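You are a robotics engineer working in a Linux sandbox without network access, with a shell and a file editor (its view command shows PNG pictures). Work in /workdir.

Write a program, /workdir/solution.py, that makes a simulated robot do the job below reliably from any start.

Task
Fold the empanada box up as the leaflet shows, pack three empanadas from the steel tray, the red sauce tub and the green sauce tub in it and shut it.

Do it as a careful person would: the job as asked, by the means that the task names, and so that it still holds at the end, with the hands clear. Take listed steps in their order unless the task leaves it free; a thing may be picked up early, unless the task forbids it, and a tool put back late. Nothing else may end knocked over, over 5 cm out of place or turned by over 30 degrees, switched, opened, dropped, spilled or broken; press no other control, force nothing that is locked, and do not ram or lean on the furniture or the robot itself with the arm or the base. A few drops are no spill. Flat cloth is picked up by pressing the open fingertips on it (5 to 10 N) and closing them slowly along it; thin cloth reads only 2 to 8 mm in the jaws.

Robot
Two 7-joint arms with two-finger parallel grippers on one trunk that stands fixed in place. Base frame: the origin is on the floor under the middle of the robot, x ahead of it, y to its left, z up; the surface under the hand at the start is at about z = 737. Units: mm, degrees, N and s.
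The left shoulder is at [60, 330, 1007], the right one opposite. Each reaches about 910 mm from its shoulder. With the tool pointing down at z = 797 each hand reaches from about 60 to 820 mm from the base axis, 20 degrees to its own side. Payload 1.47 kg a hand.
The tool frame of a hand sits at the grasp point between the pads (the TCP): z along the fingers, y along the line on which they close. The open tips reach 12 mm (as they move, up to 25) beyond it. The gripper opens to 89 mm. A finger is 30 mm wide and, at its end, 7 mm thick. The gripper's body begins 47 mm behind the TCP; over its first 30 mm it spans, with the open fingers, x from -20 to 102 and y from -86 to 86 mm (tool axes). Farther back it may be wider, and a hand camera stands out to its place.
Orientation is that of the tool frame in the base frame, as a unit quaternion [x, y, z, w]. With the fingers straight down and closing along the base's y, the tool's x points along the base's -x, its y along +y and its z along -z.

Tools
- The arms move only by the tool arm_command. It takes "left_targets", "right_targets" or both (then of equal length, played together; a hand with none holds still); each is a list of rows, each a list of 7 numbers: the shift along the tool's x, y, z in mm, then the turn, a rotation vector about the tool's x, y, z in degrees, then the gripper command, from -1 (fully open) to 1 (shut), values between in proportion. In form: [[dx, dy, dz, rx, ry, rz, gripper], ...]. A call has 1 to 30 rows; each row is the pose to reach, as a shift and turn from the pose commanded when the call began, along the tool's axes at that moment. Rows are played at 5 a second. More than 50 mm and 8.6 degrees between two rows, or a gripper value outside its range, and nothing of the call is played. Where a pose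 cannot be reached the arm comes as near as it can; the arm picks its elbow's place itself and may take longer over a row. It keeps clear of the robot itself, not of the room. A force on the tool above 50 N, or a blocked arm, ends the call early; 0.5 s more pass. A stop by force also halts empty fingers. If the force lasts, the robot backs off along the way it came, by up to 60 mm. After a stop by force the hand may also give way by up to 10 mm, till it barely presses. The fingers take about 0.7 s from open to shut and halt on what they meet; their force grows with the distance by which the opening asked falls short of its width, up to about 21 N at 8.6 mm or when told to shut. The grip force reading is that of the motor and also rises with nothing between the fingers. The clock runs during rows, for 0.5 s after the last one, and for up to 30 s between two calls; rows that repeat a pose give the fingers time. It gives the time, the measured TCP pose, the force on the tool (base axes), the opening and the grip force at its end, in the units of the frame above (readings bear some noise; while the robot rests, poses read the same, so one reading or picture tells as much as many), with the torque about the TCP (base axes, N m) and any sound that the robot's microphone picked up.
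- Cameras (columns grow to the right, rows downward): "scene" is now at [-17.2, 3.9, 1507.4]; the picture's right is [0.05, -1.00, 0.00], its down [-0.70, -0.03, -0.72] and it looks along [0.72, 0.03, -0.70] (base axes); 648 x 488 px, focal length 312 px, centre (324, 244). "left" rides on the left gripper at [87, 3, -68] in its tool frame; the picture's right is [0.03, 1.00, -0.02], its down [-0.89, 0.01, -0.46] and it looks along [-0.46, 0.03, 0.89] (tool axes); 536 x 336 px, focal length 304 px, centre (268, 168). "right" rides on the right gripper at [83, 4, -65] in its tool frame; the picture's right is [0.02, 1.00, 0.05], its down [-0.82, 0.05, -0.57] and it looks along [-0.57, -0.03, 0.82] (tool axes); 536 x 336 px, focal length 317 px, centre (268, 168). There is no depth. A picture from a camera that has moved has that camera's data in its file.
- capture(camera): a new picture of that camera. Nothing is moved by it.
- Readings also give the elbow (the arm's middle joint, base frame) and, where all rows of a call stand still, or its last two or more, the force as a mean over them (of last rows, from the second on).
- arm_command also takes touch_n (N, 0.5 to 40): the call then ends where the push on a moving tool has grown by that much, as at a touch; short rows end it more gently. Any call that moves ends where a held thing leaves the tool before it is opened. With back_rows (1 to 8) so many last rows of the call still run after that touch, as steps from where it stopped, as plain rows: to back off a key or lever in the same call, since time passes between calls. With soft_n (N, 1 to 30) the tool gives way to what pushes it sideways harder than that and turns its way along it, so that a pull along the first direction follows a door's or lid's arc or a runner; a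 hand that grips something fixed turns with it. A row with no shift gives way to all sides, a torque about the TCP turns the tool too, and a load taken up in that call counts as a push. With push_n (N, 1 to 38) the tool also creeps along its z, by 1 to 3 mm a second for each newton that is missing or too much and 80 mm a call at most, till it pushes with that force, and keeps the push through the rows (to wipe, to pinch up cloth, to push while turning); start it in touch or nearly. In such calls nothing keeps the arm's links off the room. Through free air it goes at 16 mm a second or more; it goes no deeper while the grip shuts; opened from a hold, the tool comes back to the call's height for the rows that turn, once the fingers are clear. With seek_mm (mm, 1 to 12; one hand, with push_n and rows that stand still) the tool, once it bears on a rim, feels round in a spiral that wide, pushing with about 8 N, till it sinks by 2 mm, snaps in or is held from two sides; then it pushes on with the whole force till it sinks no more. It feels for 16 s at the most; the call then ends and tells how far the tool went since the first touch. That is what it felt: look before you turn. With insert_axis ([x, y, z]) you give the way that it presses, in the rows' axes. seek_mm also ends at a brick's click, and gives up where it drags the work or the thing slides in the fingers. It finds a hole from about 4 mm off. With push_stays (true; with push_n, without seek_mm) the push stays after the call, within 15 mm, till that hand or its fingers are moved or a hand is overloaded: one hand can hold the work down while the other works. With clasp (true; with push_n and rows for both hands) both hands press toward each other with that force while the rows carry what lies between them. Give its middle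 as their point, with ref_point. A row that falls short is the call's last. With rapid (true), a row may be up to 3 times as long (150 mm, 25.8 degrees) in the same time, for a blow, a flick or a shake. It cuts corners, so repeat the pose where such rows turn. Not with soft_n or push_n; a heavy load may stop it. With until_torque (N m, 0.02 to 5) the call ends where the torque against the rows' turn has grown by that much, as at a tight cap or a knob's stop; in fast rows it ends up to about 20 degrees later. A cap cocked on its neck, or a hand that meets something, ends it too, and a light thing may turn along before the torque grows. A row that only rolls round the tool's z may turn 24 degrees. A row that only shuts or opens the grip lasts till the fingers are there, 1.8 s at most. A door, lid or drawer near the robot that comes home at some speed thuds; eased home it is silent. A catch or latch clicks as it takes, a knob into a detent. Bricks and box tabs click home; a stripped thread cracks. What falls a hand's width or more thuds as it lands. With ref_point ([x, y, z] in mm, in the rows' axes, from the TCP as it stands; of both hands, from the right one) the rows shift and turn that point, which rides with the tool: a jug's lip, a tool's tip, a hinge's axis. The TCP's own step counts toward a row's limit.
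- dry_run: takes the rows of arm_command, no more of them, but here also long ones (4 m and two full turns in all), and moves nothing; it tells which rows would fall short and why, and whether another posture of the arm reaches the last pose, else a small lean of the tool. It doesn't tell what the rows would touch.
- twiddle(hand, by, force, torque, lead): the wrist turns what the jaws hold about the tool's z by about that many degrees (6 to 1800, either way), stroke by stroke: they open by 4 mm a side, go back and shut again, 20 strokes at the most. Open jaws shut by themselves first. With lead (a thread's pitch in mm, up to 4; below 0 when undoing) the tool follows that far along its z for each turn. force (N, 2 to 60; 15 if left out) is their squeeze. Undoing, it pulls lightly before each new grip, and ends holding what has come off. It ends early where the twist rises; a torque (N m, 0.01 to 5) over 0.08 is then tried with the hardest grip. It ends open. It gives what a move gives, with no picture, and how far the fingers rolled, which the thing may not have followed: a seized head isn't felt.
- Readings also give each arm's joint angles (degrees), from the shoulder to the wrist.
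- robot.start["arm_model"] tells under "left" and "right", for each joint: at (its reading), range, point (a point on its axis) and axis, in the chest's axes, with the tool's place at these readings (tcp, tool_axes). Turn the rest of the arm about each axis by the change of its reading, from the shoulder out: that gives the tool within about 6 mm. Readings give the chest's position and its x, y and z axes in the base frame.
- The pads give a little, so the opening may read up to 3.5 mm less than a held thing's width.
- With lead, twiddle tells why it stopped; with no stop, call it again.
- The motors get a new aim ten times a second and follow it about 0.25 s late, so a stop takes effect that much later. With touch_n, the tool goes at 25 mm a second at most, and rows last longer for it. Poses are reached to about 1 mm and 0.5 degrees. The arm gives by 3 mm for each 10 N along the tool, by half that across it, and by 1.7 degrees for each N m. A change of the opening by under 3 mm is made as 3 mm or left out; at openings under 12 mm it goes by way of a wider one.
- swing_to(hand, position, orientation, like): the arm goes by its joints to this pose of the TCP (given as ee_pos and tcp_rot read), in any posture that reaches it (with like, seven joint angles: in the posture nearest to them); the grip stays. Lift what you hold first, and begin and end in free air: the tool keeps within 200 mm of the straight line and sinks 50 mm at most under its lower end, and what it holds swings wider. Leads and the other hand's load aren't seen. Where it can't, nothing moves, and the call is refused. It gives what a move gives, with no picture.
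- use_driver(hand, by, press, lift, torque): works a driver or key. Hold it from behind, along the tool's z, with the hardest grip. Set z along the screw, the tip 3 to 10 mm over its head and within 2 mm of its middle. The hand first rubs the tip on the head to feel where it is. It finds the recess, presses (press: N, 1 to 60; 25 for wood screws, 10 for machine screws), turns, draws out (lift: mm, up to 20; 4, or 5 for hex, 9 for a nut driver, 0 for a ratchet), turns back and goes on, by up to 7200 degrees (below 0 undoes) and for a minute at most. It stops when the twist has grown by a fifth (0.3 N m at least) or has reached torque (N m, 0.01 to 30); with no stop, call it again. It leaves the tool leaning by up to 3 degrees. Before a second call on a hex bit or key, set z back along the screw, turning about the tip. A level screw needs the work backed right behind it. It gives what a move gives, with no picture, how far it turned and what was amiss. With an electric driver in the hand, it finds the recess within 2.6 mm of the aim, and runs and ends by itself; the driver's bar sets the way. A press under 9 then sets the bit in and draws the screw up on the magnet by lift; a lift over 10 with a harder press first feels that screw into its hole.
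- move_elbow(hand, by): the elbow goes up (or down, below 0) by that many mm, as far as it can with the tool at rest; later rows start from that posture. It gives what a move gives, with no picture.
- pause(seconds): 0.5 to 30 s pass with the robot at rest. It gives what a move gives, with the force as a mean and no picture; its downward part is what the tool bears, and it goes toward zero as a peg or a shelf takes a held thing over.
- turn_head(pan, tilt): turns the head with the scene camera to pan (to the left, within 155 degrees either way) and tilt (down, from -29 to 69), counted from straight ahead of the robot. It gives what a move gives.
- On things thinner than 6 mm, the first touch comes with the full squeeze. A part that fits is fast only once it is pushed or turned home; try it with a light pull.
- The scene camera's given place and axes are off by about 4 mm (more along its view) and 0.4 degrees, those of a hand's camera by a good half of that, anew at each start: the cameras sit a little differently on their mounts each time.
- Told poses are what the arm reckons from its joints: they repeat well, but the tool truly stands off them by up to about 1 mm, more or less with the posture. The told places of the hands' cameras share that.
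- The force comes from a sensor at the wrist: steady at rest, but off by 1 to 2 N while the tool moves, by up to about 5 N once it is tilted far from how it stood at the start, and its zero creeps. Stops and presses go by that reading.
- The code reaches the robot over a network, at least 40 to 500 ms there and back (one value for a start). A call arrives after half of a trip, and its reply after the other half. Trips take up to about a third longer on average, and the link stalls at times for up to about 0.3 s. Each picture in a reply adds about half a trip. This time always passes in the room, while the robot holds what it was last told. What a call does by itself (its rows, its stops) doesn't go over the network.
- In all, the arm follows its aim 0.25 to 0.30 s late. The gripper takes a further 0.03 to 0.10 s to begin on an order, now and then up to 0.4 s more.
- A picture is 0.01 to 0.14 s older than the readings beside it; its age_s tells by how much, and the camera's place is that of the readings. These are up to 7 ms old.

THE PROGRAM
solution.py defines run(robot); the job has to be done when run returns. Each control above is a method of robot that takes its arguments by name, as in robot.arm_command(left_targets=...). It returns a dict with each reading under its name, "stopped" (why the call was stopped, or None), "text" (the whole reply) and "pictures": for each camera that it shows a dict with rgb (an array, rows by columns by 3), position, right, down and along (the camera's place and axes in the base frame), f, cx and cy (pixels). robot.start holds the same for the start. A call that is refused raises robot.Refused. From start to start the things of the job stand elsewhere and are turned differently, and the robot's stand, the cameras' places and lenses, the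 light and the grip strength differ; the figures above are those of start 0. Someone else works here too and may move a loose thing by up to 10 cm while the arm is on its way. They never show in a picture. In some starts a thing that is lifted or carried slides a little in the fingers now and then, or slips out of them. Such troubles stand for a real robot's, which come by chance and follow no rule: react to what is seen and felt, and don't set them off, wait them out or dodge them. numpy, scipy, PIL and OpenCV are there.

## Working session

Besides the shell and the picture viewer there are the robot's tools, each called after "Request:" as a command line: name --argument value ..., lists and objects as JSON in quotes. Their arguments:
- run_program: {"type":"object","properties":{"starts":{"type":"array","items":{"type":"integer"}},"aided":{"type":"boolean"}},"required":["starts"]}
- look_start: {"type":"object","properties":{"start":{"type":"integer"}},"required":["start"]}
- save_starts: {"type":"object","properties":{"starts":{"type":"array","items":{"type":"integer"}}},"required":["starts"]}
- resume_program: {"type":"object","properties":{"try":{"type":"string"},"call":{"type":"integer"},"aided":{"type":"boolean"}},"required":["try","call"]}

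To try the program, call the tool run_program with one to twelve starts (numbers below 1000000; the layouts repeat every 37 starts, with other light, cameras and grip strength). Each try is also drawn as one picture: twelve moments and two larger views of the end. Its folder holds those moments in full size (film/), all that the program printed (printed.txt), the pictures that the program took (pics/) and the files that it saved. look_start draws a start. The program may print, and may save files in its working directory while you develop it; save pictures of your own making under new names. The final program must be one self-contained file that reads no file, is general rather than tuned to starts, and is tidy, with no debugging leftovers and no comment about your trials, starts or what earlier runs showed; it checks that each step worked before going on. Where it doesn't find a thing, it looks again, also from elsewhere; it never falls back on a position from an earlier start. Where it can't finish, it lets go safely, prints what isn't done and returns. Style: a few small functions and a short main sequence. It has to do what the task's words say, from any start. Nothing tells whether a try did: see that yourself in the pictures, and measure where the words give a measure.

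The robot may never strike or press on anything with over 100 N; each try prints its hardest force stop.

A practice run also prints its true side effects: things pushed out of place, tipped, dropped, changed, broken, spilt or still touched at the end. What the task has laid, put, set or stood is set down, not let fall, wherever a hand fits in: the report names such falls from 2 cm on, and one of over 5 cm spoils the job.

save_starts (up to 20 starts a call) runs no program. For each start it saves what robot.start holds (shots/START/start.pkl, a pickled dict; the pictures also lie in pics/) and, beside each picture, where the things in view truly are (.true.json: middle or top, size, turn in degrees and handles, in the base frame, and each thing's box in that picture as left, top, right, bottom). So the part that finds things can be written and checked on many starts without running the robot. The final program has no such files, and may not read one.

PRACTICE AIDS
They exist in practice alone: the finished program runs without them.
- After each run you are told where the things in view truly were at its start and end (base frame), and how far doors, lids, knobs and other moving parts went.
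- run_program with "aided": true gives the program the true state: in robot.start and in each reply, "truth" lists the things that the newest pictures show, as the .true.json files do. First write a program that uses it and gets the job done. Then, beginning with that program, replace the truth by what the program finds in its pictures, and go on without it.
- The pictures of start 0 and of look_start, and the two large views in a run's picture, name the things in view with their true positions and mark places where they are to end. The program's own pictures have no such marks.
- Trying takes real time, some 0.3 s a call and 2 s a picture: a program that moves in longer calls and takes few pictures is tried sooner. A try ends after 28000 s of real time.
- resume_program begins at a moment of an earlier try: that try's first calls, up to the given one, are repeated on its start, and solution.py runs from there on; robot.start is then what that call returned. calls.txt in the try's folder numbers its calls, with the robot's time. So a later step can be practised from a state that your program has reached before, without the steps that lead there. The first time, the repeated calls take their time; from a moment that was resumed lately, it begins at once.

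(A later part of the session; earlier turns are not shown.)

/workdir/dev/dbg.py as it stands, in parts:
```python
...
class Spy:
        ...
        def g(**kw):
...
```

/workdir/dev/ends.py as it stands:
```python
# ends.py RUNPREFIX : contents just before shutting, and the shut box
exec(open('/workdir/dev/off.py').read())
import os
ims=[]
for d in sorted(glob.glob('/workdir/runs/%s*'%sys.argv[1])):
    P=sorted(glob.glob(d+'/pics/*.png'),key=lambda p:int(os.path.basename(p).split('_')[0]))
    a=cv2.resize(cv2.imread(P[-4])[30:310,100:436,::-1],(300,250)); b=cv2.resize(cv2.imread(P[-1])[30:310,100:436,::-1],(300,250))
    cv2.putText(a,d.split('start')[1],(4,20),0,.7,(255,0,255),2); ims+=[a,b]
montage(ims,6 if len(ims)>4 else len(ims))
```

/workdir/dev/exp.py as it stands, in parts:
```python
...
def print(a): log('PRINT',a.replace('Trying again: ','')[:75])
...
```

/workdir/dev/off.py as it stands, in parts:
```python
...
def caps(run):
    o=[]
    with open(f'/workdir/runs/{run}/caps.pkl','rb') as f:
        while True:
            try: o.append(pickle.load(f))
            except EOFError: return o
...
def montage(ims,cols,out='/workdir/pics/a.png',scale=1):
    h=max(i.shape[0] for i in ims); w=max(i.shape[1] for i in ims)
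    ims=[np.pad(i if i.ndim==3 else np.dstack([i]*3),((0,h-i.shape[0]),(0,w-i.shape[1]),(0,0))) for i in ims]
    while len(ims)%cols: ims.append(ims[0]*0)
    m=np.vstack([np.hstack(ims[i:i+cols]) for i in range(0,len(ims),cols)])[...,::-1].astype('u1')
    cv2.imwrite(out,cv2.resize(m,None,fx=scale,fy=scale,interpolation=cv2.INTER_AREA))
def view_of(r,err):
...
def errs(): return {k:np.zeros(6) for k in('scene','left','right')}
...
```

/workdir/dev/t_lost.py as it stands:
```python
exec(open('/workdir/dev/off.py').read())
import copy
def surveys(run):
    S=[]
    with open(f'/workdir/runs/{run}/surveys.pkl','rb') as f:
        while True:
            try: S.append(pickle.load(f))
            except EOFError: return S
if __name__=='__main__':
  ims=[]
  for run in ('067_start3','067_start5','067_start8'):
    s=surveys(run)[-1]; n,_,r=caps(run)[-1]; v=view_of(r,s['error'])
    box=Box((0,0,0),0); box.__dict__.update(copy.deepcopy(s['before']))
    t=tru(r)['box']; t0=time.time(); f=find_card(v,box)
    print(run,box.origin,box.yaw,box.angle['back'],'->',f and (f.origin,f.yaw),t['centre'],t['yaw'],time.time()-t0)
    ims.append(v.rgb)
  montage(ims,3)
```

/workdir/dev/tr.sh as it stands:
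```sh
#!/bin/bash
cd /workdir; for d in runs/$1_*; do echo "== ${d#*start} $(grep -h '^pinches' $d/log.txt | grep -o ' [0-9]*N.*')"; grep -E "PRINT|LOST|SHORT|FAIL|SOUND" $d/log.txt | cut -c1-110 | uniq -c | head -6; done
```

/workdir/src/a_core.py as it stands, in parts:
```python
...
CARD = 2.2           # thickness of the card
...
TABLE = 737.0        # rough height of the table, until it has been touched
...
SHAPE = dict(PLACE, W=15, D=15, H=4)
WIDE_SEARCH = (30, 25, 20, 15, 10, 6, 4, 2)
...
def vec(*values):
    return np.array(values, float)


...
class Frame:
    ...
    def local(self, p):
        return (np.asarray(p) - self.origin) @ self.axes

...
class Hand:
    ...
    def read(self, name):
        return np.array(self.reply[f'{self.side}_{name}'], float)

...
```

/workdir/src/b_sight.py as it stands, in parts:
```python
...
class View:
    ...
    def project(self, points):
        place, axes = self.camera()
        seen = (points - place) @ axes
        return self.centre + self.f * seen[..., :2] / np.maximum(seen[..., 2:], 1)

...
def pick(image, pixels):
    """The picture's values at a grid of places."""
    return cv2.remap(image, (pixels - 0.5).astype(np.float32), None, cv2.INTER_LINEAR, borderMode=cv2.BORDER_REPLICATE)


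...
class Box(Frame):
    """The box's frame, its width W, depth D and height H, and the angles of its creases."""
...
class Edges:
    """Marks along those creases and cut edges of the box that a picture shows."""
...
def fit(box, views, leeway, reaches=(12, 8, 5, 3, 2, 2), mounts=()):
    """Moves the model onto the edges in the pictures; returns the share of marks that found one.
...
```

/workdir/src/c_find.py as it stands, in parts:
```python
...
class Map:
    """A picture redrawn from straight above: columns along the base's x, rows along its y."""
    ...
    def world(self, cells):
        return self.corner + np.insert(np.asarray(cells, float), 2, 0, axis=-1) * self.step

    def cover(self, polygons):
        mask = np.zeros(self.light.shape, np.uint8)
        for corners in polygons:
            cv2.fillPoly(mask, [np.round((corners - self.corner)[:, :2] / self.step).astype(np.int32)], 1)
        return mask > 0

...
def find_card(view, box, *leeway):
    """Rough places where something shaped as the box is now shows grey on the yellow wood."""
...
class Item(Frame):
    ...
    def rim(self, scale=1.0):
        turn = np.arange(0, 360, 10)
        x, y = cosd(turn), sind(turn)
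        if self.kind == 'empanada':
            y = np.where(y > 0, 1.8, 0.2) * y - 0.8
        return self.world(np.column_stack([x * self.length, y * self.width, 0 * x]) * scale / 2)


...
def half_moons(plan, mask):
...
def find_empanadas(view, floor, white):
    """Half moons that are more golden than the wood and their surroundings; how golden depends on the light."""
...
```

Request:
run_program --starts '[163,1003,1001,1002,1006,1007,1008,1010]' --aided true

```text
start 163: the program ran to its end; ended at 1364 s after 714 calls; force stops 0; side effects: none; picture: runs/121_start163/film.png
truly, at the start (base frame, mm): empanada box middle [534.0, 117.0, 733.0], turned 15.0 degrees; empanada middle [500.0, -245.0, 751.0], turned 92.0 degrees; empanada box inside top [533.0, 118.0, 734.0], turned 15.0 degrees; empanada middle [428.0, -256.0, 751.0], turned 82.0 degrees; empanada middle [356.0, -230.0, 751.0], turned 77.0 degrees; sauce tub middle [571.0, -262.0, 752.0], turned -70.0 degrees; sauce tub middle [571.0, -205.0, 752.0], turned -94.0 degrees; empanada box left side middle [417.0, 85.0, 733.0], turned to 0.0 degrees (shut 90.0, open 0.0); empanada box left front ear middle [450.0, -35.0, 733.0], turned to -0.0 degrees (shut 90.0, open 0.0); empanada box left back ear middle [385.0, 205.0, 733.0], turned to 0.0 degrees (shut 90.0, open 0.0); empanada box front wall middle [566.0, -3.0, 733.0], turned to -0.0 degrees (shut 90.0, open 0.0); steel tray middle [471.0, -249.0, 738.0], turned 88.0 degrees; empanada box back wall middle [501.0, 237.0, 733.0], turned to -0.0 degrees (shut 90.0, open 0.0); empanada box wall top middle [573.0, -29.0, 733.0], turned to -0.0 degrees (shut 90.0, open 0.0); empanada box inner wall middle [580.0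, -55.0, 733.0], turned to -0.0 degrees (shut 90.0, open 0.0); empanada box right side middle [651.0, 148.0, 733.0], turned to 0.0 degrees (shut 90.0, open 0.0)
truly, at the end (base frame, mm): empanada box middle [420.0, 77.0, 733.0], turned -9.0 degrees; empanada box inside top [420.0, 79.0, 734.0], turned -9.0 degrees
truly, parts that move: empanada box left side turns from 90 (shut) to 0 (open) degrees: 0 at the start, 0 to 149.2 on the way, 89.8 at the end; empanada box left front ear turns from 90 (shut) to 0 (open) degrees: -0 at the start, -27.7 to 145.7 on the way, 89.6 at the end; empanada box left back ear turns from 90 (shut) to 0 (open) degrees: 0 at the start, -27.7 to 151.8 on the way, 89.5 at the end; empanada box front wall turns from 90 (shut) to 0 (open) degrees: -0 at the start, -8.9 to 90.6 on the way, 89.4 at the end; empanada box back wall turns from 90 (shut) to 0 (open) degrees: -0 at the start, -3.9 to 90.5 on the way, 87.6 at the end; empanada box wall top turns from 90 (shut) to 0 (open) degrees: -0 at the start, -4.4 to 95.7 on the way, 87.4 at the end; empanada box inner wall turns from 90 (shut) to 0 (open) degrees: -0 at the start, -3.8 to 103 on the way, 91.8 at the end; empanada box right side turns from 90 (shut) to 0 (open) degrees: 0 at the start, 0 to 142.6 on the way, 90.5 at the end

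start 1003: the program ran to its end; ended at 1208 s after 528 calls; force stops 0; side effects: none; picture: runs/121_start1003/film.png
truly, at the start (base frame, mm): empanada box middle [496.0, 170.0, 746.0], turned -10.0 degrees; empanada middle [517.0, -135.0, 763.0], turned -102.0 degrees; empanada box inside top [496.0, 172.0, 747.0], turned -10.0 degrees; empanada middle [393.0, -104.0, 763.0], turned -98.0 degrees; empanada middle [455.0, -118.0, 763.0], turned 75.0 degrees; sauce tub middle [589.0, -95.0, 765.0], turned 5.0 degrees; sauce tub middle [559.0, -194.0, 765.0], turned -63.0 degrees; steel tray middle [483.0, -124.0, 750.0], turned 79.0 degrees; empanada box left side middle [373.0, 192.0, 746.0], turned to 0.0 degrees (shut 90.0, open 0.0); empanada box front wall middle [475.0, 45.0, 746.0], turned to -0.0 degrees (shut 90.0, open 0.0); empanada box left front ear middle [352.0, 66.0, 746.0], turned to -0.0 degrees (shut 90.0, open 0.0); empanada box wall top middle [470.0, 18.0, 746.0], turned to -0.0 degrees (shut 90.0, open 0.0); empanada box inner wall middle [465.0, -9.0, 746.0], turned to -0.0 degrees (shut 90.0, open 0.0); empanada box back wall middle [518.0, 296.0, 746.0], turned to -0.0 degrees (shut 90.0, open 0.0); empanada box right side middle [620.0, 149.0, 746.0], turned to 0.0 degrees (shut 90.0, open 0.0); empanada box left back ear middle [395.0, 316.0, 746.0], turned to 0.0 degrees (shut 90.0, open 0.0)
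truly, at the end (base frame, mm): empanada box middle [428.0, 158.0, 746.0], turned -7.0 degrees; empanada box inside top [428.0, 159.0, 747.0], turned -7.0 degrees; empanada middle [434.0, 221.0, 762.0], turned 172.0 degrees
truly, parts that move: empanada box left side turns from 90 (shut) to 0 (open) degrees: 0 at the start, 0 to 148 on the way, 89.8 at the end; empanada box front wall turns from 90 (shut) to 0 (open) degrees: -0 at the start, -9.3 to 90.5 on the way, 89.5 at the end; empanada box left front ear turns from 90 (shut) to 0 (open) degrees: -0 at the start, -25.1 to 147.3 on the way, 89.6 at the end; empanada box wall top turns from 90 (shut) to 0 (open) degrees: -0 at the start, -4.1 to 98.1 on the way, 86.3 at the end; empanada box inner wall turns from 90 (shut) to 0 (open) degrees: -0 at the start, -3.5 to 105.4 on the way, 92.9 at the end; empanada box back wall turns from 90 (shut) to 0 (open) degrees: -0 at the start, -3.8 to 90.5 on the way, 87.6 at the end; empanada box right side turns from 90 (shut) to 0 (open) degrees: 0 at the start, 0 to 144 on the way, 90 at the end; empanada box left back ear turns from 90 (shut) to 0 (open) degrees: 0 at the start, -25 to 151.6 on the way, 89.5 at the end

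start 1001: the program ran to its end; ended at 980 s after 477 calls; force stops 0; side effects: none; picture: runs/121_start1001/film.png
truly, at the start (base frame, mm): empanada box middle [558.0, 212.0, 731.0], turned 21.0 degrees; empanada middle [563.0, -126.0, 748.0], turned 109.0 degrees; empanada box inside top [558.0, 213.0, 732.0], turned 21.0 degrees; empanada middle [628.0, -108.0, 748.0], turned -67.0 degrees; empanada middle [507.0, -171.0, 748.0], turned 137.0 degrees; sauce tub middle [457.0, -228.0, 750.0], turned -146.0 degrees; sauce tub middle [433.0, -132.0, 750.0], turned 95.0 degrees; empanada box right side middle [676.0, 257.0, 731.0], turned to 0.0 degrees (shut 90.0, open 0.0); box leaflet middle [830.0, 270.0, 863.0], turned -84.0 degrees; steel tray middle [535.0, -134.0, 737.0], turned -67.0 degrees; empanada box right front ear middle [719.0, 144.0, 731.0], turned to -0.0 degrees (shut 90.0, open 0.0); empanada box right back ear middle [631.0, 372.0, 731.0], turned to 0.0 degrees (shut 90.0, open 0.0); empanada box back wall middle [513.0, 329.0, 731.0], turned to -0.0 degrees (shut 90.0, open 0.0); empanada box front wall middle [604.0, 95.0, 731.0], turned to -0.0 degrees (shut 90.0, open 0.0); empanada box wall top middle [615.0, 65.0, 731.0], turned to -0.0 degrees (shut 90.0, open 0.0); empanada box left side middle [441.0, 167.0, 731.0], turned to 0.0 degrees (shut 90.0, open 0.0)
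truly, at the end (base frame, mm): empanada box middle [431.0, 117.0, 731.0], turned 11.0 degrees; empanada box inside top [431.0, 119.0, 732.0], turned 11.0 degrees; empanada middle [382.0, 84.0, 746.0], turned -81.0 degrees
truly, parts that move: empanada box right side turns from 90 (shut) to 0 (open) degrees: 0 at the start, 0 to 143.8 on the way, 90 at the end; empanada box right front ear turns from 90 (shut) to 0 (open) degrees: -0 at the start, -3.8 to 146.9 on the way, 89.6 at the end; empanada box right back ear turns from 90 (shut) to 0 (open) degrees: 0 at the start, -2.9 to 151.9 on the way, 89.5 at the end; empanada box back wall turns from 90 (shut) to 0 (open) degrees: -0 at the start, -4.5 to 90.4 on the way, 88 at the end; empanada box front wall turns from 90 (shut) to 0 (open) degrees: -0 at the start, -10.4 to 90.4 on the way, 89.6 at the end; empanada box wall top turns from 90 (shut) to 0 (open) degrees: -0 at the start, -3.2 to 88.8 on the way, 85.1 at the end; empanada box left side turns from 90 (shut) to 0 (open) degrees: 0 at the start, 0 to 153.8 on the way, 90.3 at the end; empanada box left front ear turns from 90 (shut) to 0 (open) degrees: -0 at the start, -43.7 to 147.3 on the way, 89.6 at the end

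start 1002: the program ran to its end; ended at 1079 s after 556 calls; force stops 0; side effects: none; picture: runs/121_start1002/film.png
truly, at the start (base frame, mm): empanada box middle [612.0, 233.0, 735.0], turned -7.0 degrees; empanada middle [523.0, -111.0, 753.0], turned -6.0 degrees; empanada box inside top [612.0, 235.0, 736.0], turned -7.0 degrees; empanada middle [506.0, -247.0, 753.0], turned 175.0 degrees; empanada middle [529.0, -177.0, 753.0], turned -175.0 degrees; sauce tub middle [587.0, -59.0, 753.0], turned -43.0 degrees; sauce tub middle [502.0, -42.0, 753.0], turned 96.0 degrees; steel tray middle [522.0, -155.0, 739.0], turned 172.0 degrees; empanada box left side middle [469.0, 252.0, 735.0], turned to 0.0 degrees (shut 90.0, open 0.0); empanada box left front ear middle [453.0, 125.0, 735.0], turned to -0.0 degrees (shut 90.0, open 0.0); empanada box left back ear middle [486.0, 376.0, 735.0], turned to 0.0 degrees (shut 90.0, open 0.0); empanada box inner wall middle [588.0, 47.0, 735.0], turned to -0.0 degrees (shut 90.0, open 0.0); empanada box wall top middle [592.0, 77.0, 735.0], turned to -0.0 degrees (shut 90.0, open 0.0); empanada box front wall middle [596.0, 108.0, 735.0], turned to -0.0 degrees (shut 90.0, open 0.0); empanada box back wall middle [628.0, 359.0, 735.0], turned to -0.0 degrees (shut 90.0, open 0.0); empanada box left lid wing middle [511.0, 503.0, 735.0], turned to 0.0 degrees (shut 90.0, open 0.0)
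truly, at the end (base frame, mm): empanada box middle [536.0, 144.0, 735.0], turned -1.0 degrees; empanada box inside top [536.0, 145.0, 736.0], turned -1.0 degrees
truly, parts that move: empanada box left side turns from 90 (shut) to 0 (open) degrees: 0 at the start, 0 to 150.1 on the way, 90.4 at the end; empanada box left front ear turns from 90 (shut) to 0 (open) degrees: -0 at the start, -27.7 to 146.9 on the way, 89.6 at the end; empanada box left back ear turns from 90 (shut) to 0 (open) degrees: 0 at the start, -27.7 to 151 on the way, 89.5 at the end; empanada box inner wall turns from 90 (shut) to 0 (open) degrees: -0 at the start, -3.1 to 98.3 on the way, 91.6 at the end; empanada box wall top turns from 90 (shut) to 0 (open) degrees: -0 at the start, -3.7 to 94.4 on the way, 87.7 at the end; empanada box front wall turns from 90 (shut) to 0 (open) degrees: -0 at the start, -10.9 to 90.5 on the way, 89.5 at the end; empanada box back wall turns from 90 (shut) to 0 (open) degrees: -0 at the start, -0.8 to 90.5 on the way, 87.9 at the end; empanada box left lid wing turns from 90 (shut) to 0 (open) degrees: 0 at the start, 0 to 149 on the way, 88.4 at the end

start 1006: the program ran to its end; ended at 913 s after 471 calls; force stops 0; side effects: none; picture: runs/121_start1006/film.png
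truly, at the start (base frame, mm): empanada box middle [500.0, 195.0, 747.0], turned 11.0 degrees; empanada middle [410.0, -200.0, 764.0], turned 94.0 degrees; empanada box inside top [500.0, 197.0, 748.0], turned 11.0 degrees; empanada middle [547.0, -161.0, 764.0], turned 98.0 degrees; empanada middle [476.0, -152.0, 764.0], turned 100.0 degrees; sauce tub middle [595.0, -85.0, 764.0], turned -119.0 degrees; sauce tub middle [626.0, -155.0, 764.0], turned -92.0 degrees; empanada box left front ear middle [396.0, 48.0, 747.0], turned to -0.0 degrees (shut 90.0, open 0.0); steel tray middle [508.0, -161.0, 752.0], turned 105.0 degrees; empanada box left side middle [372.0, 170.0, 747.0], turned to 0.0 degrees (shut 90.0, open 0.0); empanada box front wall middle [525.0, 71.0, 747.0], turned to -0.0 degrees (shut 90.0, open 0.0); empanada box wall top middle [530.0, 42.0, 747.0], turned to -0.0 degrees (shut 90.0, open 0.0); empanada box inner wall middle [536.0, 12.0, 747.0], turned to -0.0 degrees (shut 90.0, open 0.0); empanada box left back ear middle [348.0, 293.0, 747.0], turned to 0.0 degrees (shut 90.0, open 0.0); empanada box back wall middle [476.0, 319.0, 747.0], turned to -0.0 degrees (shut 90.0, open 0.0); empanada box right front ear middle [652.0, 98.0, 747.0], turned to -0.0 degrees (shut 90.0, open 0.0)
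truly, at the end (base frame, mm): empanada box middle [387.0, 81.0, 747.0], turned 0.0 degrees; empanada box inside top [387.0, 83.0, 748.0], turned 0.0 degrees; empanada middle [328.0, 58.0, 762.0], turned -93.0 degrees
truly, parts that move: empanada box left front ear turns from 90 (shut) to 0 (open) degrees: -0 at the start, -27.9 to 148.7 on the way, 89.6 at the end; empanada box left side turns from 90 (shut) to 0 (open) degrees: 0 at the start, 0 to 150.2 on the way, 89.7 at the end; empanada box front wall turns from 90 (shut) to 0 (open) degrees: -0 at the start, -10.3 to 90.5 on the way, 89.5 at the end; empanada box wall top turns from 90 (shut) to 0 (open) degrees: -0 at the start, -3.4 to 89.8 on the way, 86.3 at the end; empanada box inner wall turns from 90 (shut) to 0 (open) degrees: -0 at the start, -2.8 to 104.4 on the way, 92.9 at the end; empanada box left back ear turns from 90 (shut) to 0 (open) degrees: 0 at the start, -27.7 to 153 on the way, 89.5 at the end; empanada box back wall turns from 90 (shut) to 0 (open) degrees: -0 at the start, -4.4 to 90.4 on the way, 87.9 at the end; empanada box right front ear turns from 90 (shut) to 0 (open) degrees: -0 at the start, -3.9 to 147.1 on the way, 89.6 at the end

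start 1007: the program ran to its end; ended at 996 s after 511 calls; force stops 0; side effects: none; picture: runs/121_start1007/film.png
truly, at the start (base frame, mm): empanada box middle [432.0, 319.0, 734.0], turned 19.0 degrees; empanada middle [499.0, -57.0, 751.0], turned -72.0 degrees; empanada box inside top [432.0, 320.0, 735.0], turned 19.0 degrees; empanada middle [440.0, -97.0, 751.0], turned 110.0 degrees; empanada middle [361.0, -97.0, 751.0], turned 124.0 degrees; sauce tub middle [572.0, -132.0, 752.0], turned -146.0 degrees; sauce tub middle [565.0, -18.0, 752.0], turned -107.0 degrees; steel tray middle [469.0, -91.0, 739.0], turned 101.0 degrees; empanada box front wall middle [473.0, 198.0, 734.0], turned to -0.0 degrees (shut 90.0, open 0.0); empanada box wall top middle [483.0, 168.0, 734.0], turned to -0.0 degrees (shut 90.0, open 0.0); empanada box inner wall middle [493.0, 138.0, 734.0], turned to -0.0 degrees (shut 90.0, open 0.0); empanada box right front ear middle [594.0, 243.0, 734.0], turned to -0.0 degrees (shut 90.0, open 0.0); empanada box right side middle [554.0, 360.0, 734.0], turned to 0.0 degrees (shut 90.0, open 0.0); empanada box left front ear middle [350.0, 160.0, 734.0], turned to -0.0 degrees (shut 90.0, open 0.0); empanada box left side middle [310.0, 278.0, 734.0], turned to 0.0 degrees (shut 90.0, open 0.0); box leaflet middle [733.0, 305.0, 865.0], turned -90.0 degrees
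truly, at the end (base frame, mm): empanada box middle [377.0, 162.0, 734.0], turned 1.0 degrees; empanada middle [430.0, 139.0, 749.0], turned 90.0 degrees; empanada box inside top [377.0, 163.0, 735.0], turned 1.0 degrees; empanada middle [376.0, 223.0, 749.0], turned 177.0 degrees; sauce tub middle [371.0, 166.0, 750.0], turned -16.0 degrees
truly, parts that move: empanada box front wall turns from 90 (shut) to 0 (open) degrees: -0 at the start, -9.5 to 90.4 on the way, 89.5 at the end; empanada box wall top turns from 90 (shut) to 0 (open) degrees: -0 at the start, -3.1 to 90.6 on the way, 86.5 at the end; empanada box inner wall turns from 90 (shut) to 0 (open) degrees: -0 at the start, -2.5 to 104.1 on the way, 92.8 at the end; empanada box right front ear turns from 90 (shut) to 0 (open) degrees: -0 at the start, -3.9 to 144.5 on the way, 89.6 at the end; empanada box right side turns from 90 (shut) to 0 (open) degrees: 0 at the start, 0 to 143.9 on the way, 90.1 at the end; empanada box left front ear turns from 90 (shut) to 0 (open) degrees: -0 at the start, -27.7 to 149.3 on the way, 89.6 at the end; empanada box left side turns from 90 (shut) to 0 (open) degrees: 0 at the start, 0 to 150.1 on the way, 90.1 at the end; empanada box back wall turns from 90 (shut) to 0 (open) degrees: -0 at the start, -4.6 to 90.4 on the way, 88 at the end

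start 1008: the program ran to its end; ended at 1013 s after 483 calls; force stops 0; side effects: none; picture: runs/121_start1008/film.png
truly, at the start (base frame, mm): empanada box middle [463.0, 118.0, 749.0], turned 13.0 degrees; empanada middle [510.0, -246.0, 767.0], turned -75.0 degrees; empanada box inside top [463.0, 119.0, 750.0], turned 13.0 degrees; empanada middle [360.0, -240.0, 767.0], turned 115.0 degrees; empanada middle [439.0, -236.0, 767.0], turned -89.0 degrees; sauce tub middle [556.0, -195.0, 768.0], turned -93.0 degrees; sauce tub middle [587.0, -260.0, 768.0], turned -104.0 degrees; steel tray middle [468.0, -244.0, 754.0], turned 93.0 degrees; empanada box left side middle [331.0, 87.0, 749.0], turned to 0.0 degrees (shut 90.0, open 0.0); empanada box back wall middle [434.0, 245.0, 749.0], turned to -0.0 degrees (shut 90.0, open 0.0); empanada box front wall middle [493.0, -10.0, 749.0], turned to -0.0 degrees (shut 90.0, open 0.0); empanada box right side middle [595.0, 148.0, 749.0], turned to 0.0 degrees (shut 90.0, open 0.0); empanada box left back ear middle [302.0, 213.0, 749.0], turned to 0.0 degrees (shut 90.0, open 0.0); empanada box wall top middle [500.0, -40.0, 749.0], turned to -0.0 degrees (shut 90.0, open 0.0); empanada box left front ear middle [361.0, -40.0, 749.0], turned to -0.0 degrees (shut 90.0, open 0.0); empanada box right back ear middle [566.0, 274.0, 749.0], turned to 0.0 degrees (shut 90.0, open 0.0)
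truly, at the end (base frame, mm): empanada box middle [379.0, 75.0, 749.0], turned -2.0 degrees; empanada box inside top [379.0, 76.0, 750.0], turned -2.0 degrees
truly, parts that move: empanada box left side turns from 90 (shut) to 0 (open) degrees: 0 at the start, 0 to 150.6 on the way, 90.2 at the end; empanada box back wall turns from 90 (shut) to 0 (open) degrees: -0 at the start, -4.8 to 90.4 on the way, 87.9 at the end; empanada box front wall turns from 90 (shut) to 0 (open) degrees: -0 at the start, -10.2 to 90.4 on the way, 89.5 at the end; empanada box right side turns from 90 (shut) to 0 (open) degrees: 0 at the start, -0.2 to 144 on the way, 90 at the end; empanada box left back ear turns from 90 (shut) to 0 (open) degrees: 0 at the start, -28.9 to 150.4 on the way, 89.5 at the end; empanada box wall top turns from 90 (shut) to 0 (open) degrees: -0 at the start, -3.4 to 91.9 on the way, 86.6 at the end; empanada box left front ear turns from 90 (shut) to 0 (open) degrees: -0 at the start, -28.9 to 146.5 on the way, 89.6 at the end; empanada box right back ear turns from 90 (shut) to 0 (open) degrees: 0 at the start, -1.5 to 151 on the way, 89.5 at the end

start 1010: the program ran to its end; ended at 1115 s after 488 calls; force stops 0; side effects: none; picture: runs/121_start1010/film.png
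truly, at the start (base frame, mm): empanada box middle [549.0, 159.0, 739.0], turned -10.0 degrees; empanada middle [404.0, -149.0, 755.0], turned -109.0 degrees; empanada box inside top [549.0, 160.0, 740.0], turned -10.0 degrees; empanada middle [478.0, -117.0, 755.0], turned -91.0 degrees; empanada middle [325.0, -151.0, 755.0], turned 94.0 degrees; sauce tub middle [542.0, -190.0, 757.0], turned 36.0 degrees; sauce tub middle [556.0, -89.0, 757.0], turned -178.0 degrees; empanada box left side middle [412.0, 184.0, 739.0], turned to 0.0 degrees (shut 90.0, open 0.0); empanada box left front ear middle [392.0, 69.0, 739.0], turned to -0.0 degrees (shut 90.0, open 0.0); empanada box front wall middle [529.0, 47.0, 739.0], turned to -0.0 degrees (shut 90.0, open 0.0); empanada box wall top middle [524.0, 19.0, 739.0], turned to -0.0 degrees (shut 90.0, open 0.0); steel tray middle [431.0, -140.0, 743.0], turned 88.0 degrees; empanada box inner wall middle [519.0, -9.0, 739.0], turned to -0.0 degrees (shut 90.0, open 0.0); empanada box left back ear middle [433.0, 296.0, 739.0], turned to 0.0 degrees (shut 90.0, open 0.0); empanada box back wall middle [570.0, 272.0, 739.0], turned to -0.0 degrees (shut 90.0, open 0.0); empanada box right side middle [686.0, 134.0, 739.0], turned to 0.0 degrees (shut 90.0, open 0.0)
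truly, at the end (base frame, mm): empanada box middle [429.0, 110.0, 739.0], turned -10.0 degrees; empanada box inside top [429.0, 112.0, 740.0], turned -10.0 degrees
truly, parts that move: empanada box left side turns from 90 (shut) to 0 (open) degrees: 0 at the start, 0 to 149.8 on the way, 89.9 at the end; empanada box left front ear turns from 90 (shut) to 0 (open) degrees: -0 at the start, -27.7 to 148 on the way, 89.6 at the end; empanada box front wall turns from 90 (shut) to 0 (open) degrees: -0 at the start, -7.4 to 90.5 on the way, 89.5 at the end; empanada box wall top turns from 90 (shut) to 0 (open) degrees: -0 at the start, -2.5 to 96.7 on the way, 86.7 at the end; empanada box inner wall turns from 90 (shut) to 0 (open) degrees: -0 at the start, -2 to 103 on the way, 92.5 at the end; empanada box left back ear turns from 90 (shut) to 0 (open) degrees: 0 at the start, -27.7 to 150.7 on the way, 89.5 at the end; empanada box back wall turns from 90 (shut) to 0 (open) degrees: -0 at the start, -0.3 to 90.5 on the way, 87.7 at the end; empanada box right side turns from 90 (shut) to 0 (open) degrees: 0 at the start, -5 to 141.7 on the way, 90.1 at the end
```

```bash
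cd /workdir; dev/tr.sh 121; python3 dev/ends.py 121; cat dev/seq.py | head -40
```

```text
== 1001  8N (-1) 8N (-1) 6N (-2) 6N (-0) 5N (1)
== 1002  6N (-1) 8N (-1) 6N (-0) 6N (1) 5N (0)
      1 PRINT a finger did not get down beside the empanada.
      1 PRINT the green tub was not between the fingers.
== 1003  7N (-1) 7N (-2) 7N (-1) 6N (1) 4N (0)
      1 #11 SHORT right look_for_blank>measure_blank>hover>travel aim [480. 394. 974.] off [ -6. -27.   2.] 3.0 J [ 48
      1 #13 SHORT right look_for_blank>measure_blank>hover>travel aim [457. 391. 864.] off [ 13. -18.  71.] 31.0 J [ 5
      1 #15 SHORT right look_for_blank>measure_blank>hover>travel aim [516. 346. 864.] off [-31.  17.  46.] 45.0 J [ 4
      1 #32 SHORT left run>look_for_blank>measure_blank>travel aim [532. 698. 857.] off [ -2. -26.   5.] 18.0 J [-175.
      1 PRINT the left hand could not go on: it fell short.
      1 #36 SHORT left attempt>let_go>release>shift aim [530. 691. 929.] off [  1. -20. -65.] 0.0 J [-175.  -75.   89.
== 1006  8N (-2) 6N (-2) 4N (-3) 8N (-0) 8N (1)
== 1007  7N (-2) 7N (-3) 6N (-3) 8N (-1) 7N (0)
      1 PRINT a finger did not get down beside the empanada.
== 1008  8N (-3) 6N (-3) 7N (-2) 5N (0) 5N (-1)
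== 1010  8N (-1) 6N (-2) 5N (-1) 7N (3) 6N (1)
      1 PRINT the empanada has moved.
== 163  5N (3) 7N (-2) 5N (27) (-0) 5N (35) (9) 6N (-3) 8N (6) 11N (1)
      2 PRINT the empanada did not get down into the box.
      4 PRINT no empanada was found.
# seq.py RUN... : the hand's pictures of the box and close looks while packing
exec(open('/workdir/dev/off.py').read())
import os
ims=[]; cols=9
for run in sys.argv[1:]:
    P=sorted(glob.glob('/workdir/runs/'+run+'/pics/*.png'),key=lambda p:int(os.path.basename(p).split('_')[0]))
    K=[k for k in range(len(P)-3) if 'scene' in P[k] and not any('scene' in p for p in P[k+1:k+4]) and k>20]
    for j in (1,3):
        row=[]
        for k in K[:cols]:
            a=cv2.resize(cv2.imread(P[k+j])[:,70:466,::-1],(210,178)); cv2.putText(a,os.path.basename(P[k+j]).split('_')[0],(4,16),0,.5,(255,0,255),2); row.append(a)
        ims+=row+[row[0]*0]*(cols-len(row))
montage(ims,cols)
```

View /workdir/pics/a.png

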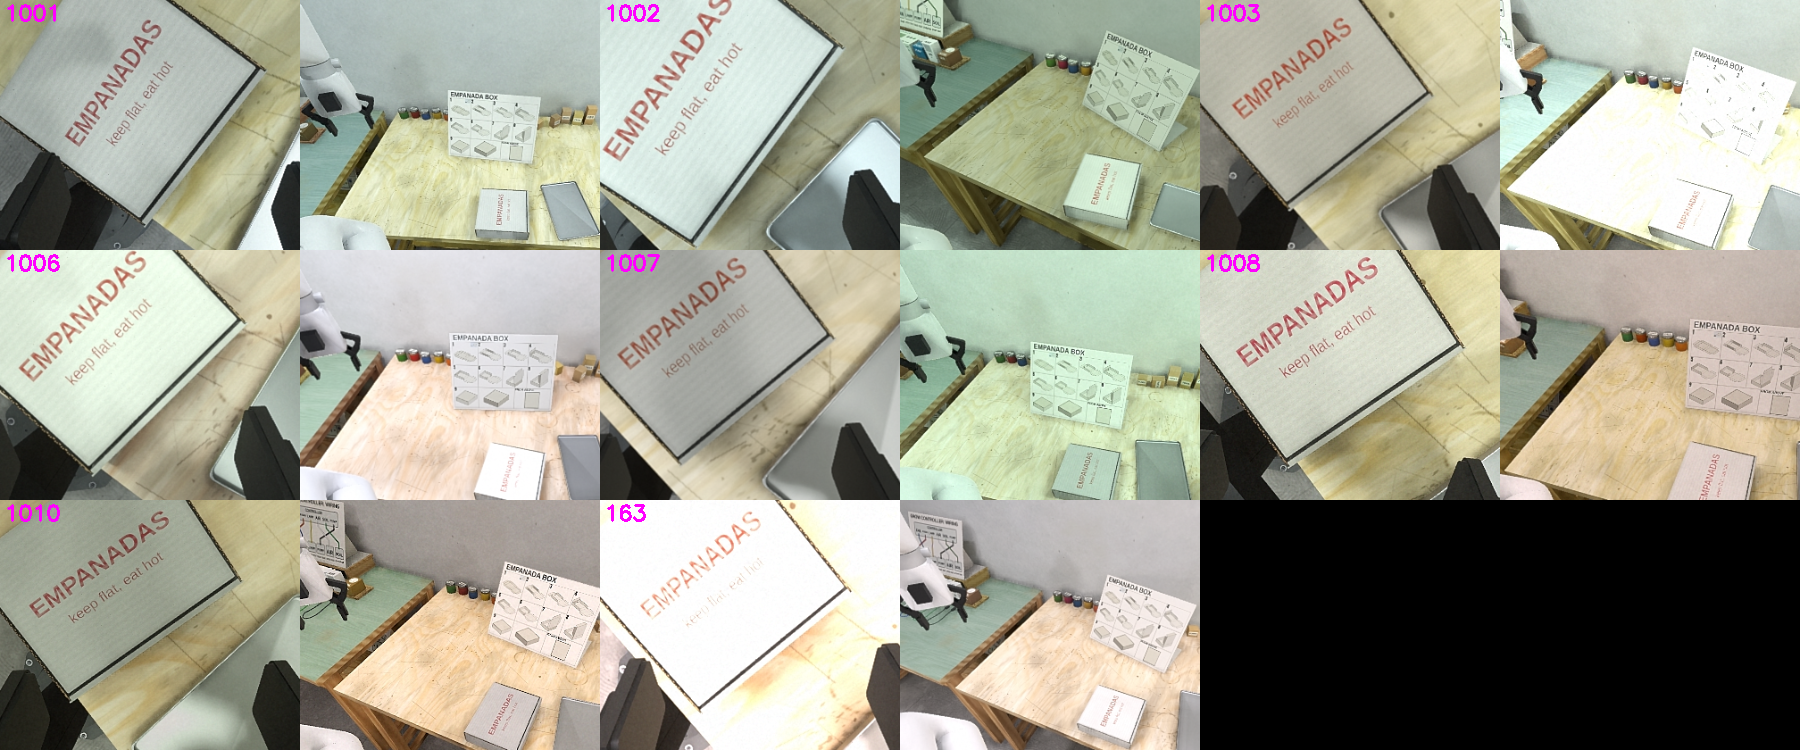

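```bash
cd /workdir && export OMP_NUM_THREADS=1; tail -22 runs/121_start163/log.txt | cut -c1-150; python3 dev/seq.py 121_start163; python3 - <<'E'
exec(open('dev/off.py').read())
n,_,r=caps('121_start1003')[0]; v=view_of(r,errs())
for frame in find_card(v, Box((550, 250, TABLE), 0), 350):
    boxes = [Box(frame.world(y * Y), frame.yaw, scale) for scale in (0.93, 1, 1.07) for y in (-15, 15)]
    print(frame.origin,frame.yaw,[round(fit(box, [v], SHAPE, WIDE_SEARCH),2) for box in boxes],[int(Edges(b,v).seen.sum()) for b in boxes])
E
```

```text
box 193.9 199.8 48.6 z732.3 table 273.0 -9.8 tray 473.6,-248.7,740.3 -3.800000000000054
110 #52 survey q0.90 at(448,248,-6) err(0.6,-0.8,0.1)
129 #65 survey q0.89 at(443,254,-9) err(0.3,-0.5,-0.1)
293 #136 survey q0.96 at(441,255,-8) err(-1.0,-0.8,-0.4) ffe=81/87
335 #153 survey q0.94 at(443,255,-7) err(-1.3,-0.9,-0.1) ffe=81/90
379 #173 survey q0.95 at(446,72,-16) err(-0.7,-0.6,-0.4)
496 #213 survey q0.86 at(444,75,-16) err(-0.0,-1.6,-0.5) front=81/89 back=44/43
511 #221 survey q0.89 at(418,76,-10) err(-1.1,-1.7,-0.6)
549 #237 survey q0.90 at(419,76,-10) err(-0.3,-1.0,-0.4) back=41/?
593 #253 survey q0.91 at(419,76,-10) err(-0.5,-0.4,-0.5) back=41/?
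636 #269 survey q0.90 at(419,76,-10) err(-0.2,-0.6,-0.5) back=41/?
687 #290 survey q0.87 at(419,76,-9) err(-1.0,-1.9,0.2) back=40/40
711 #302 survey q0.92 at(419,76,-9) err(-1.3,-0.8,0.1) lid=34/34
PRINT the empanada did not get down into the box.
PRINT the empanada did not get down into the box.
PRINT no empanada was found.
PRINT no empanada was found.
PRINT no empanada was found.
PRINT no empanada was found.
1344 #702 survey q0.97 at(420,77,-9) err(-0.7,-1.2,-0.1) back=92/88 lid=87/93
1363 #714 look end bw=88 box(420,77,733)y-9 t0 fw=89 iw=92 lbe=90 llw=91 ls=90 l=93 lf=87 rbe=90 rfe=90 rlw=89 rs=90 wt=87
pinches 1.9 1.9 1.9 6.3 #157:2c 6.3 6.3 1.9 1.9 1.9 1.9 1.9 5N (3) 7N (-2) 5N (27) (-0) 5N (35) (9) 6N (-3) 8N (6) 11N (1)
[520. 170. 737.] -9.0 [np.float64(0.36), np.float64(0.21), np.float64(0.41), np.float64(0.36), np.float64(0.48), np.float64(0.38)] [71, 33, 76, 61, 89, 71]
[520. 475. 737.] -3.0 [np.float64(0.36), np.float64(0.51), np.float64(0.56), np.float64(0.51), np.float64(0.57), np.float64(0.6)] [64, 97, 110, 100, 110, 113]
[390.  60. 737.] -69.0 [np.float64(0.32), np.float64(0.33), np.float64(0.39), np.float64(0.4), np.float64(0.4), np.float64(0.36)] [126, 109, 144, 135, 164, 154]
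```

View /workdir/pics/a.png

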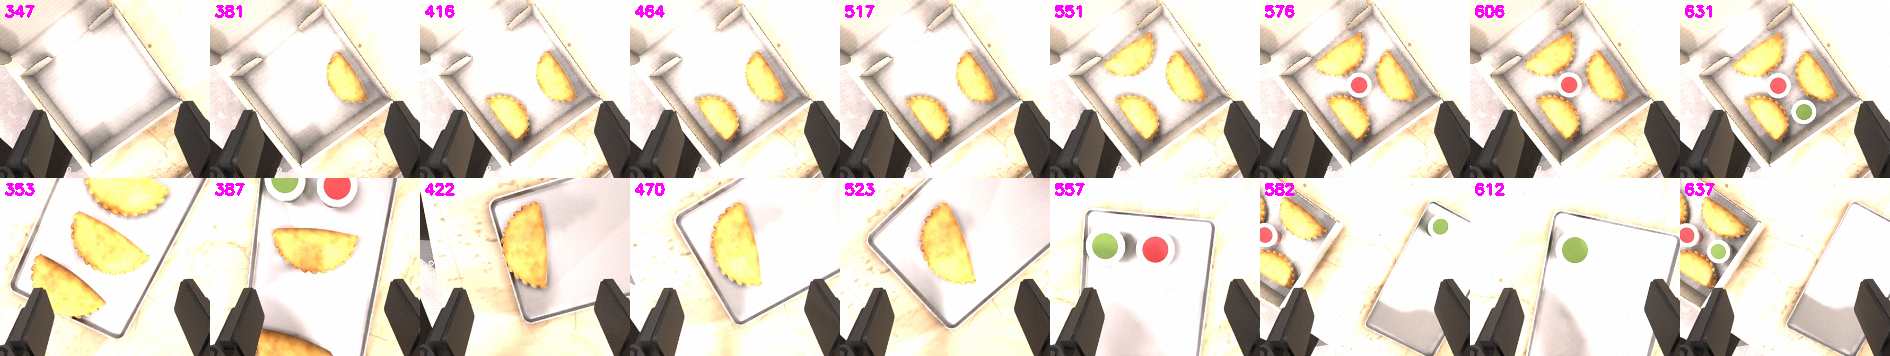

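```bash
cd /workdir && export OMP_NUM_THREADS=1; cat > /tmp/a.py <<'E'
exec(open('/workdir/dev/t_lost.py').read().split("if __name__")[0])
run='121_start163'; C={n:r for n,t,r in caps(run)}; S=surveys(run); ims=[]
for s in S:
    if s['args'][:2]!=(15,330): continue
    n=min(k for k in C if k>s['n']); r=C[n]; v=view_of(r,s['error']); b=Box((0,0,0),0); b.__dict__.update(s['after']); w=s['white'][v.name]
    spot=b.world(vec(20,15,CARD)); E=find_empanadas(v,spot,w)
    T=[b.local(t['centre']).round() for t in r['truth'] if t['name']=='empanada']
    print(n,[(b.local(e.origin)[:2].round().tolist(),round(e.length),round(e.width)) for e in E],[t[:2].tolist() for t in T],[round(t['now']) for t in r['truth'] if 'back ear' in t['name']])
    if n in (551,576,631):
        plan=Map(v,spot+8*Z,130,1,w); g=(plan.yellow + plan.red) * ((plan.red > 0) | plan.burnt_out) * (plan.red < 0.7)
        ims+=[pick(v.rgb,v.project(plan.points)),np.clip(g*200,0,255)]
print([t['size'] for t in r['truth'] if t['name']=='empanada'],w)
montage(ims,6)
E
python3 /tmp/a.py; sed -n '436,450p;484,500p' runs/121_start163/calls.txt | cut -c1-200
```

```text
305 [] [[130.0, -305.0], [60.0, -327.0], [-15.0, -313.0]] []
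338 [([52.0, -30.0], 107, 54)] [[52.0, -27.0], [-17.0, -312.0], [128.0, -305.0]] []
372 [([-50.0, -35.0], 106, 55)] [[52.0, -27.0], [-51.0, -33.0], [-16.0, -313.0]] []
419 [([-50.0, -35.0], 107, 56)] [[53.0, -28.0], [-51.0, -33.0], [5.0, -316.0]] []
471 [([53.0, -30.0], 106, 54), ([-50.0, -35.0], 107, 55)] [[52.0, -28.0], [-51.0, -33.0], [24.0, -319.0]] []
504 [([-50.0, -35.0], 107, 56), ([53.0, -31.0], 108, 55), ([3.0, 58.0], 106, 55)] [[53.0, -28.0], [-51.0, -33.0], [2.0, 60.0]] []
529 [([-50.0, -35.0], 107, 56), ([3.0, 58.0], 107, 56)] [[52.0, -28.0], [-51.0, -33.0], [2.0, 60.0]] []
559 [([53.0, -30.0], 107, 55), ([3.0, 58.0], 106, 55), ([-50.0, -35.0], 108, 56)] [[53.0, -28.0], [-51.0, -33.0], [2.0, 61.0]] []
584 [([-50.0, -35.0], 107, 56), ([3.0, 58.0], 107, 56)] [[54.0, -28.0], [-51.0, -33.0], [2.0, 60.0]] []
614 [([-50.0, -35.0], 107, 56), ([3.0, 58.0], 107, 55)] [[54.0, -28.0], [-51.0, -33.0], [2.0, 60.0]] []
644 [([-50.0, -36.0], 107, 56), ([3.0, 58.0], 107, 56)] [[54.0, -28.0], [-51.0, -33.0], [2.0, 60.0]] []
674 [([54.0, -31.0], 106, 55), ([-50.0, -36.0], 107, 55), ([4.0, 58.0], 106, 55)] [[55.0, -28.0], [-51.0, -33.0], [3.0, 60.0]] []
[[103.0, 54.0, 29.0], [103.0, 54.0, 29.0], [103.0, 54.0, 29.0]] [260.7 260.7 260.6]
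436 919.9 s arm_command
437 921.2 s arm_command
438 922.9 s arm_command
439 924.5 s arm_command
440 925.5 s arm_command
441 925.7 s capture
442 926.9 s arm_command
443 928.2 s arm_command
444 929.8 s arm_command
445 933.4 s arm_command
446 934.2 s arm_command
447 938.7 s arm_command
448 939.6 s arm_command
449 941.2 s arm_command
450 942.3 s arm_command
484 999.0 s arm_command
485 1000.2 s arm_command
486 1001.8 s arm_command
487 1002.7 s arm_command
488 1003.0 s capture
489 1004.2 s arm_command
490 1005.5 s arm_command
491 1007.0 s arm_command
492 1010.8 s arm_command
493 1011.7 s arm_command
494 1016.4 s arm_command
495 1019.5 s arm_command
496 1020.6 s arm_command
497 1022.5 s arm_command
498 1027.2 s arm_command
499 1028.1 s arm_command
500 1028.3 s captureTraceback (most recent call last):
  File "/tmp/a.py", line 13, in <module>
    montage(ims,6)
    ~~~~~~~^^^^^^^
  File "<string>", line 13, in montage
ValueError: max() iterable argument is empty
```

View /workdir/pics/a.png

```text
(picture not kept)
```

```bash
cd /workdir && export OMP_NUM_THREADS=1; cat > /tmp/a.py <<'E'
exec(open('/workdir/dev/t_lost.py').read().split("if __name__")[0])
run='121_start163'; C={n:r for n,t,r in caps(run)}; S=surveys(run); ims=[]
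for s in S:
    if s['args'][:2]!=(15,330): continue
    n=min(k for k in C if k>s['n']); r=C[n]; v=view_of(r,s['error']); b=Box((0,0,0),0); b.__dict__.update(s['after']); w=s['white'][v.name]
    spot=b.world(vec(20,15,CARD))
    if n in (372,471,584):
        plan=Map(v,spot+8*Z,330,1,w); g=(plan.yellow + plan.red) * ((plan.red > 0) | plan.burnt_out) * (plan.red < 0.7)
        ims+=[pick(v.rgb,v.project(plan.points))[180:-180,180:-180],np.clip(g*200,0,255)[180:-180,180:-180]]
        wood = np.percentile(g[plan.valid], 75); print(n,'wood %.2f'%wood,'median %.2f'%np.median(g[plan.valid]))
        for level in (0.42, 0.55, 0.32):
            for item in half_moons(plan, g > level):
                inside, around = plan.cover([item.rim()]), plan.cover([item.rim(1.4)]) & ~plan.cover([item.rim(1.15)])
                print('  ',level,b.local(item.origin)[:2].round(),'in %.2f p90 %.2f around %.2f'%(np.median(g[inside]),np.percentile(g[inside],90),np.median(g[around])))
montage(ims,6)
E
python3 /tmp/a.py; cat dev/t_food2.py
```

```text
372 wood 0.21 median 0.07
   0.42 [-50. -35.] in 0.55 p90 0.94 around 0.14
   0.32 [-50. -35.] in 0.55 p90 0.93 around 0.13
471 wood 0.22 median 0.10
   0.42 [ 53. -30.] in 0.59 p90 1.04 around 0.12
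   0.42 [-50. -35.] in 0.60 p90 1.00 around 0.14
   0.32 [ 53. -30.] in 0.58 p90 1.04 around 0.12
584 wood 0.23 median 0.09
   0.42 [-50. -35.] in 0.59 p90 1.07 around 0.14
   0.32 [ 3. 58.] in 0.54 p90 0.94 around 0.11
exec(open('/workdir/dev/t_food.py').read())
def job(run):
    o={'empanada':[],'tub':[]}; false=[]
    for k,(run,n,v,box,white,T) in enumerate(samples([run])):
        if k>45 or v.camera()[0][2]<box.origin[2]+150: continue
        floor=v.locate(v.centre,box.origin[2]+3)
        for kind,found in (('empanada',find_empanadas(v,floor,white)),('tub',list(find_tubs(v,floor,white)))):
            TT=[t for t in T if kind in t['name'] and 'box' not in t['name']]
            for t in TT:
                c=vec(*t['centre']); it=Item('tub',c-8*Z,t['yaw'],*t['size'][:2]); l=box.local(c); eye=box.local(v.camera()[0])
                if not v.shows(it.rim()+(22*Z if kind=='tub' else 0)).all() or l[2]>30 or is_inside(box,it)!=(abs(eye[1])<box.D/2): continue
                m=[f for f in found if distance(f,it)<12]
                o[kind].append([n,*m[0].local(c)[:2],m[0].length-t['size'][0],m[0].width-t['size'][1],wrap(m[0].yaw-t['yaw'])*(kind=='empanada')] if m else [n]+[np.nan]*5)
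            false+=[(n,kind[0]) for f in found if all(np.linalg.norm(f.origin[:2]-t['centre'][:2])>40 for t in TT)]
    s=run[9:]
    for kind,a in o.items():
        a=np.array(a).reshape(-1,6); miss=np.isnan(a[:,1]); s+=' | %s %d miss%s'%(kind[0],len(a),a[miss,0].astype(int).tolist()[:6])+('+%d'%(miss.sum()-6) if miss.sum()>6 else '')
        if (~miss).any(): s+=' w%.1f max%s'%(np.median(a[~miss,4]),abs(a[~miss][:,[1,2,4,5] if kind[0]=='e' else [1,2,4]]).max(0).round().astype(int))
    return s+(' FALSE%s'%false[:3] if false else '')
if __name__=='__main__':
    from multiprocessing import Pool
    cv2.setNumThreads(0)
    with Pool(2) as P: print('\n'.join(P.map(job,[d.split('/')[-2] for g in sys.argv[1:] for d in sorted(glob.glob('/workdir/runs/'+g+'/surveys.pkl'))],1)))
```

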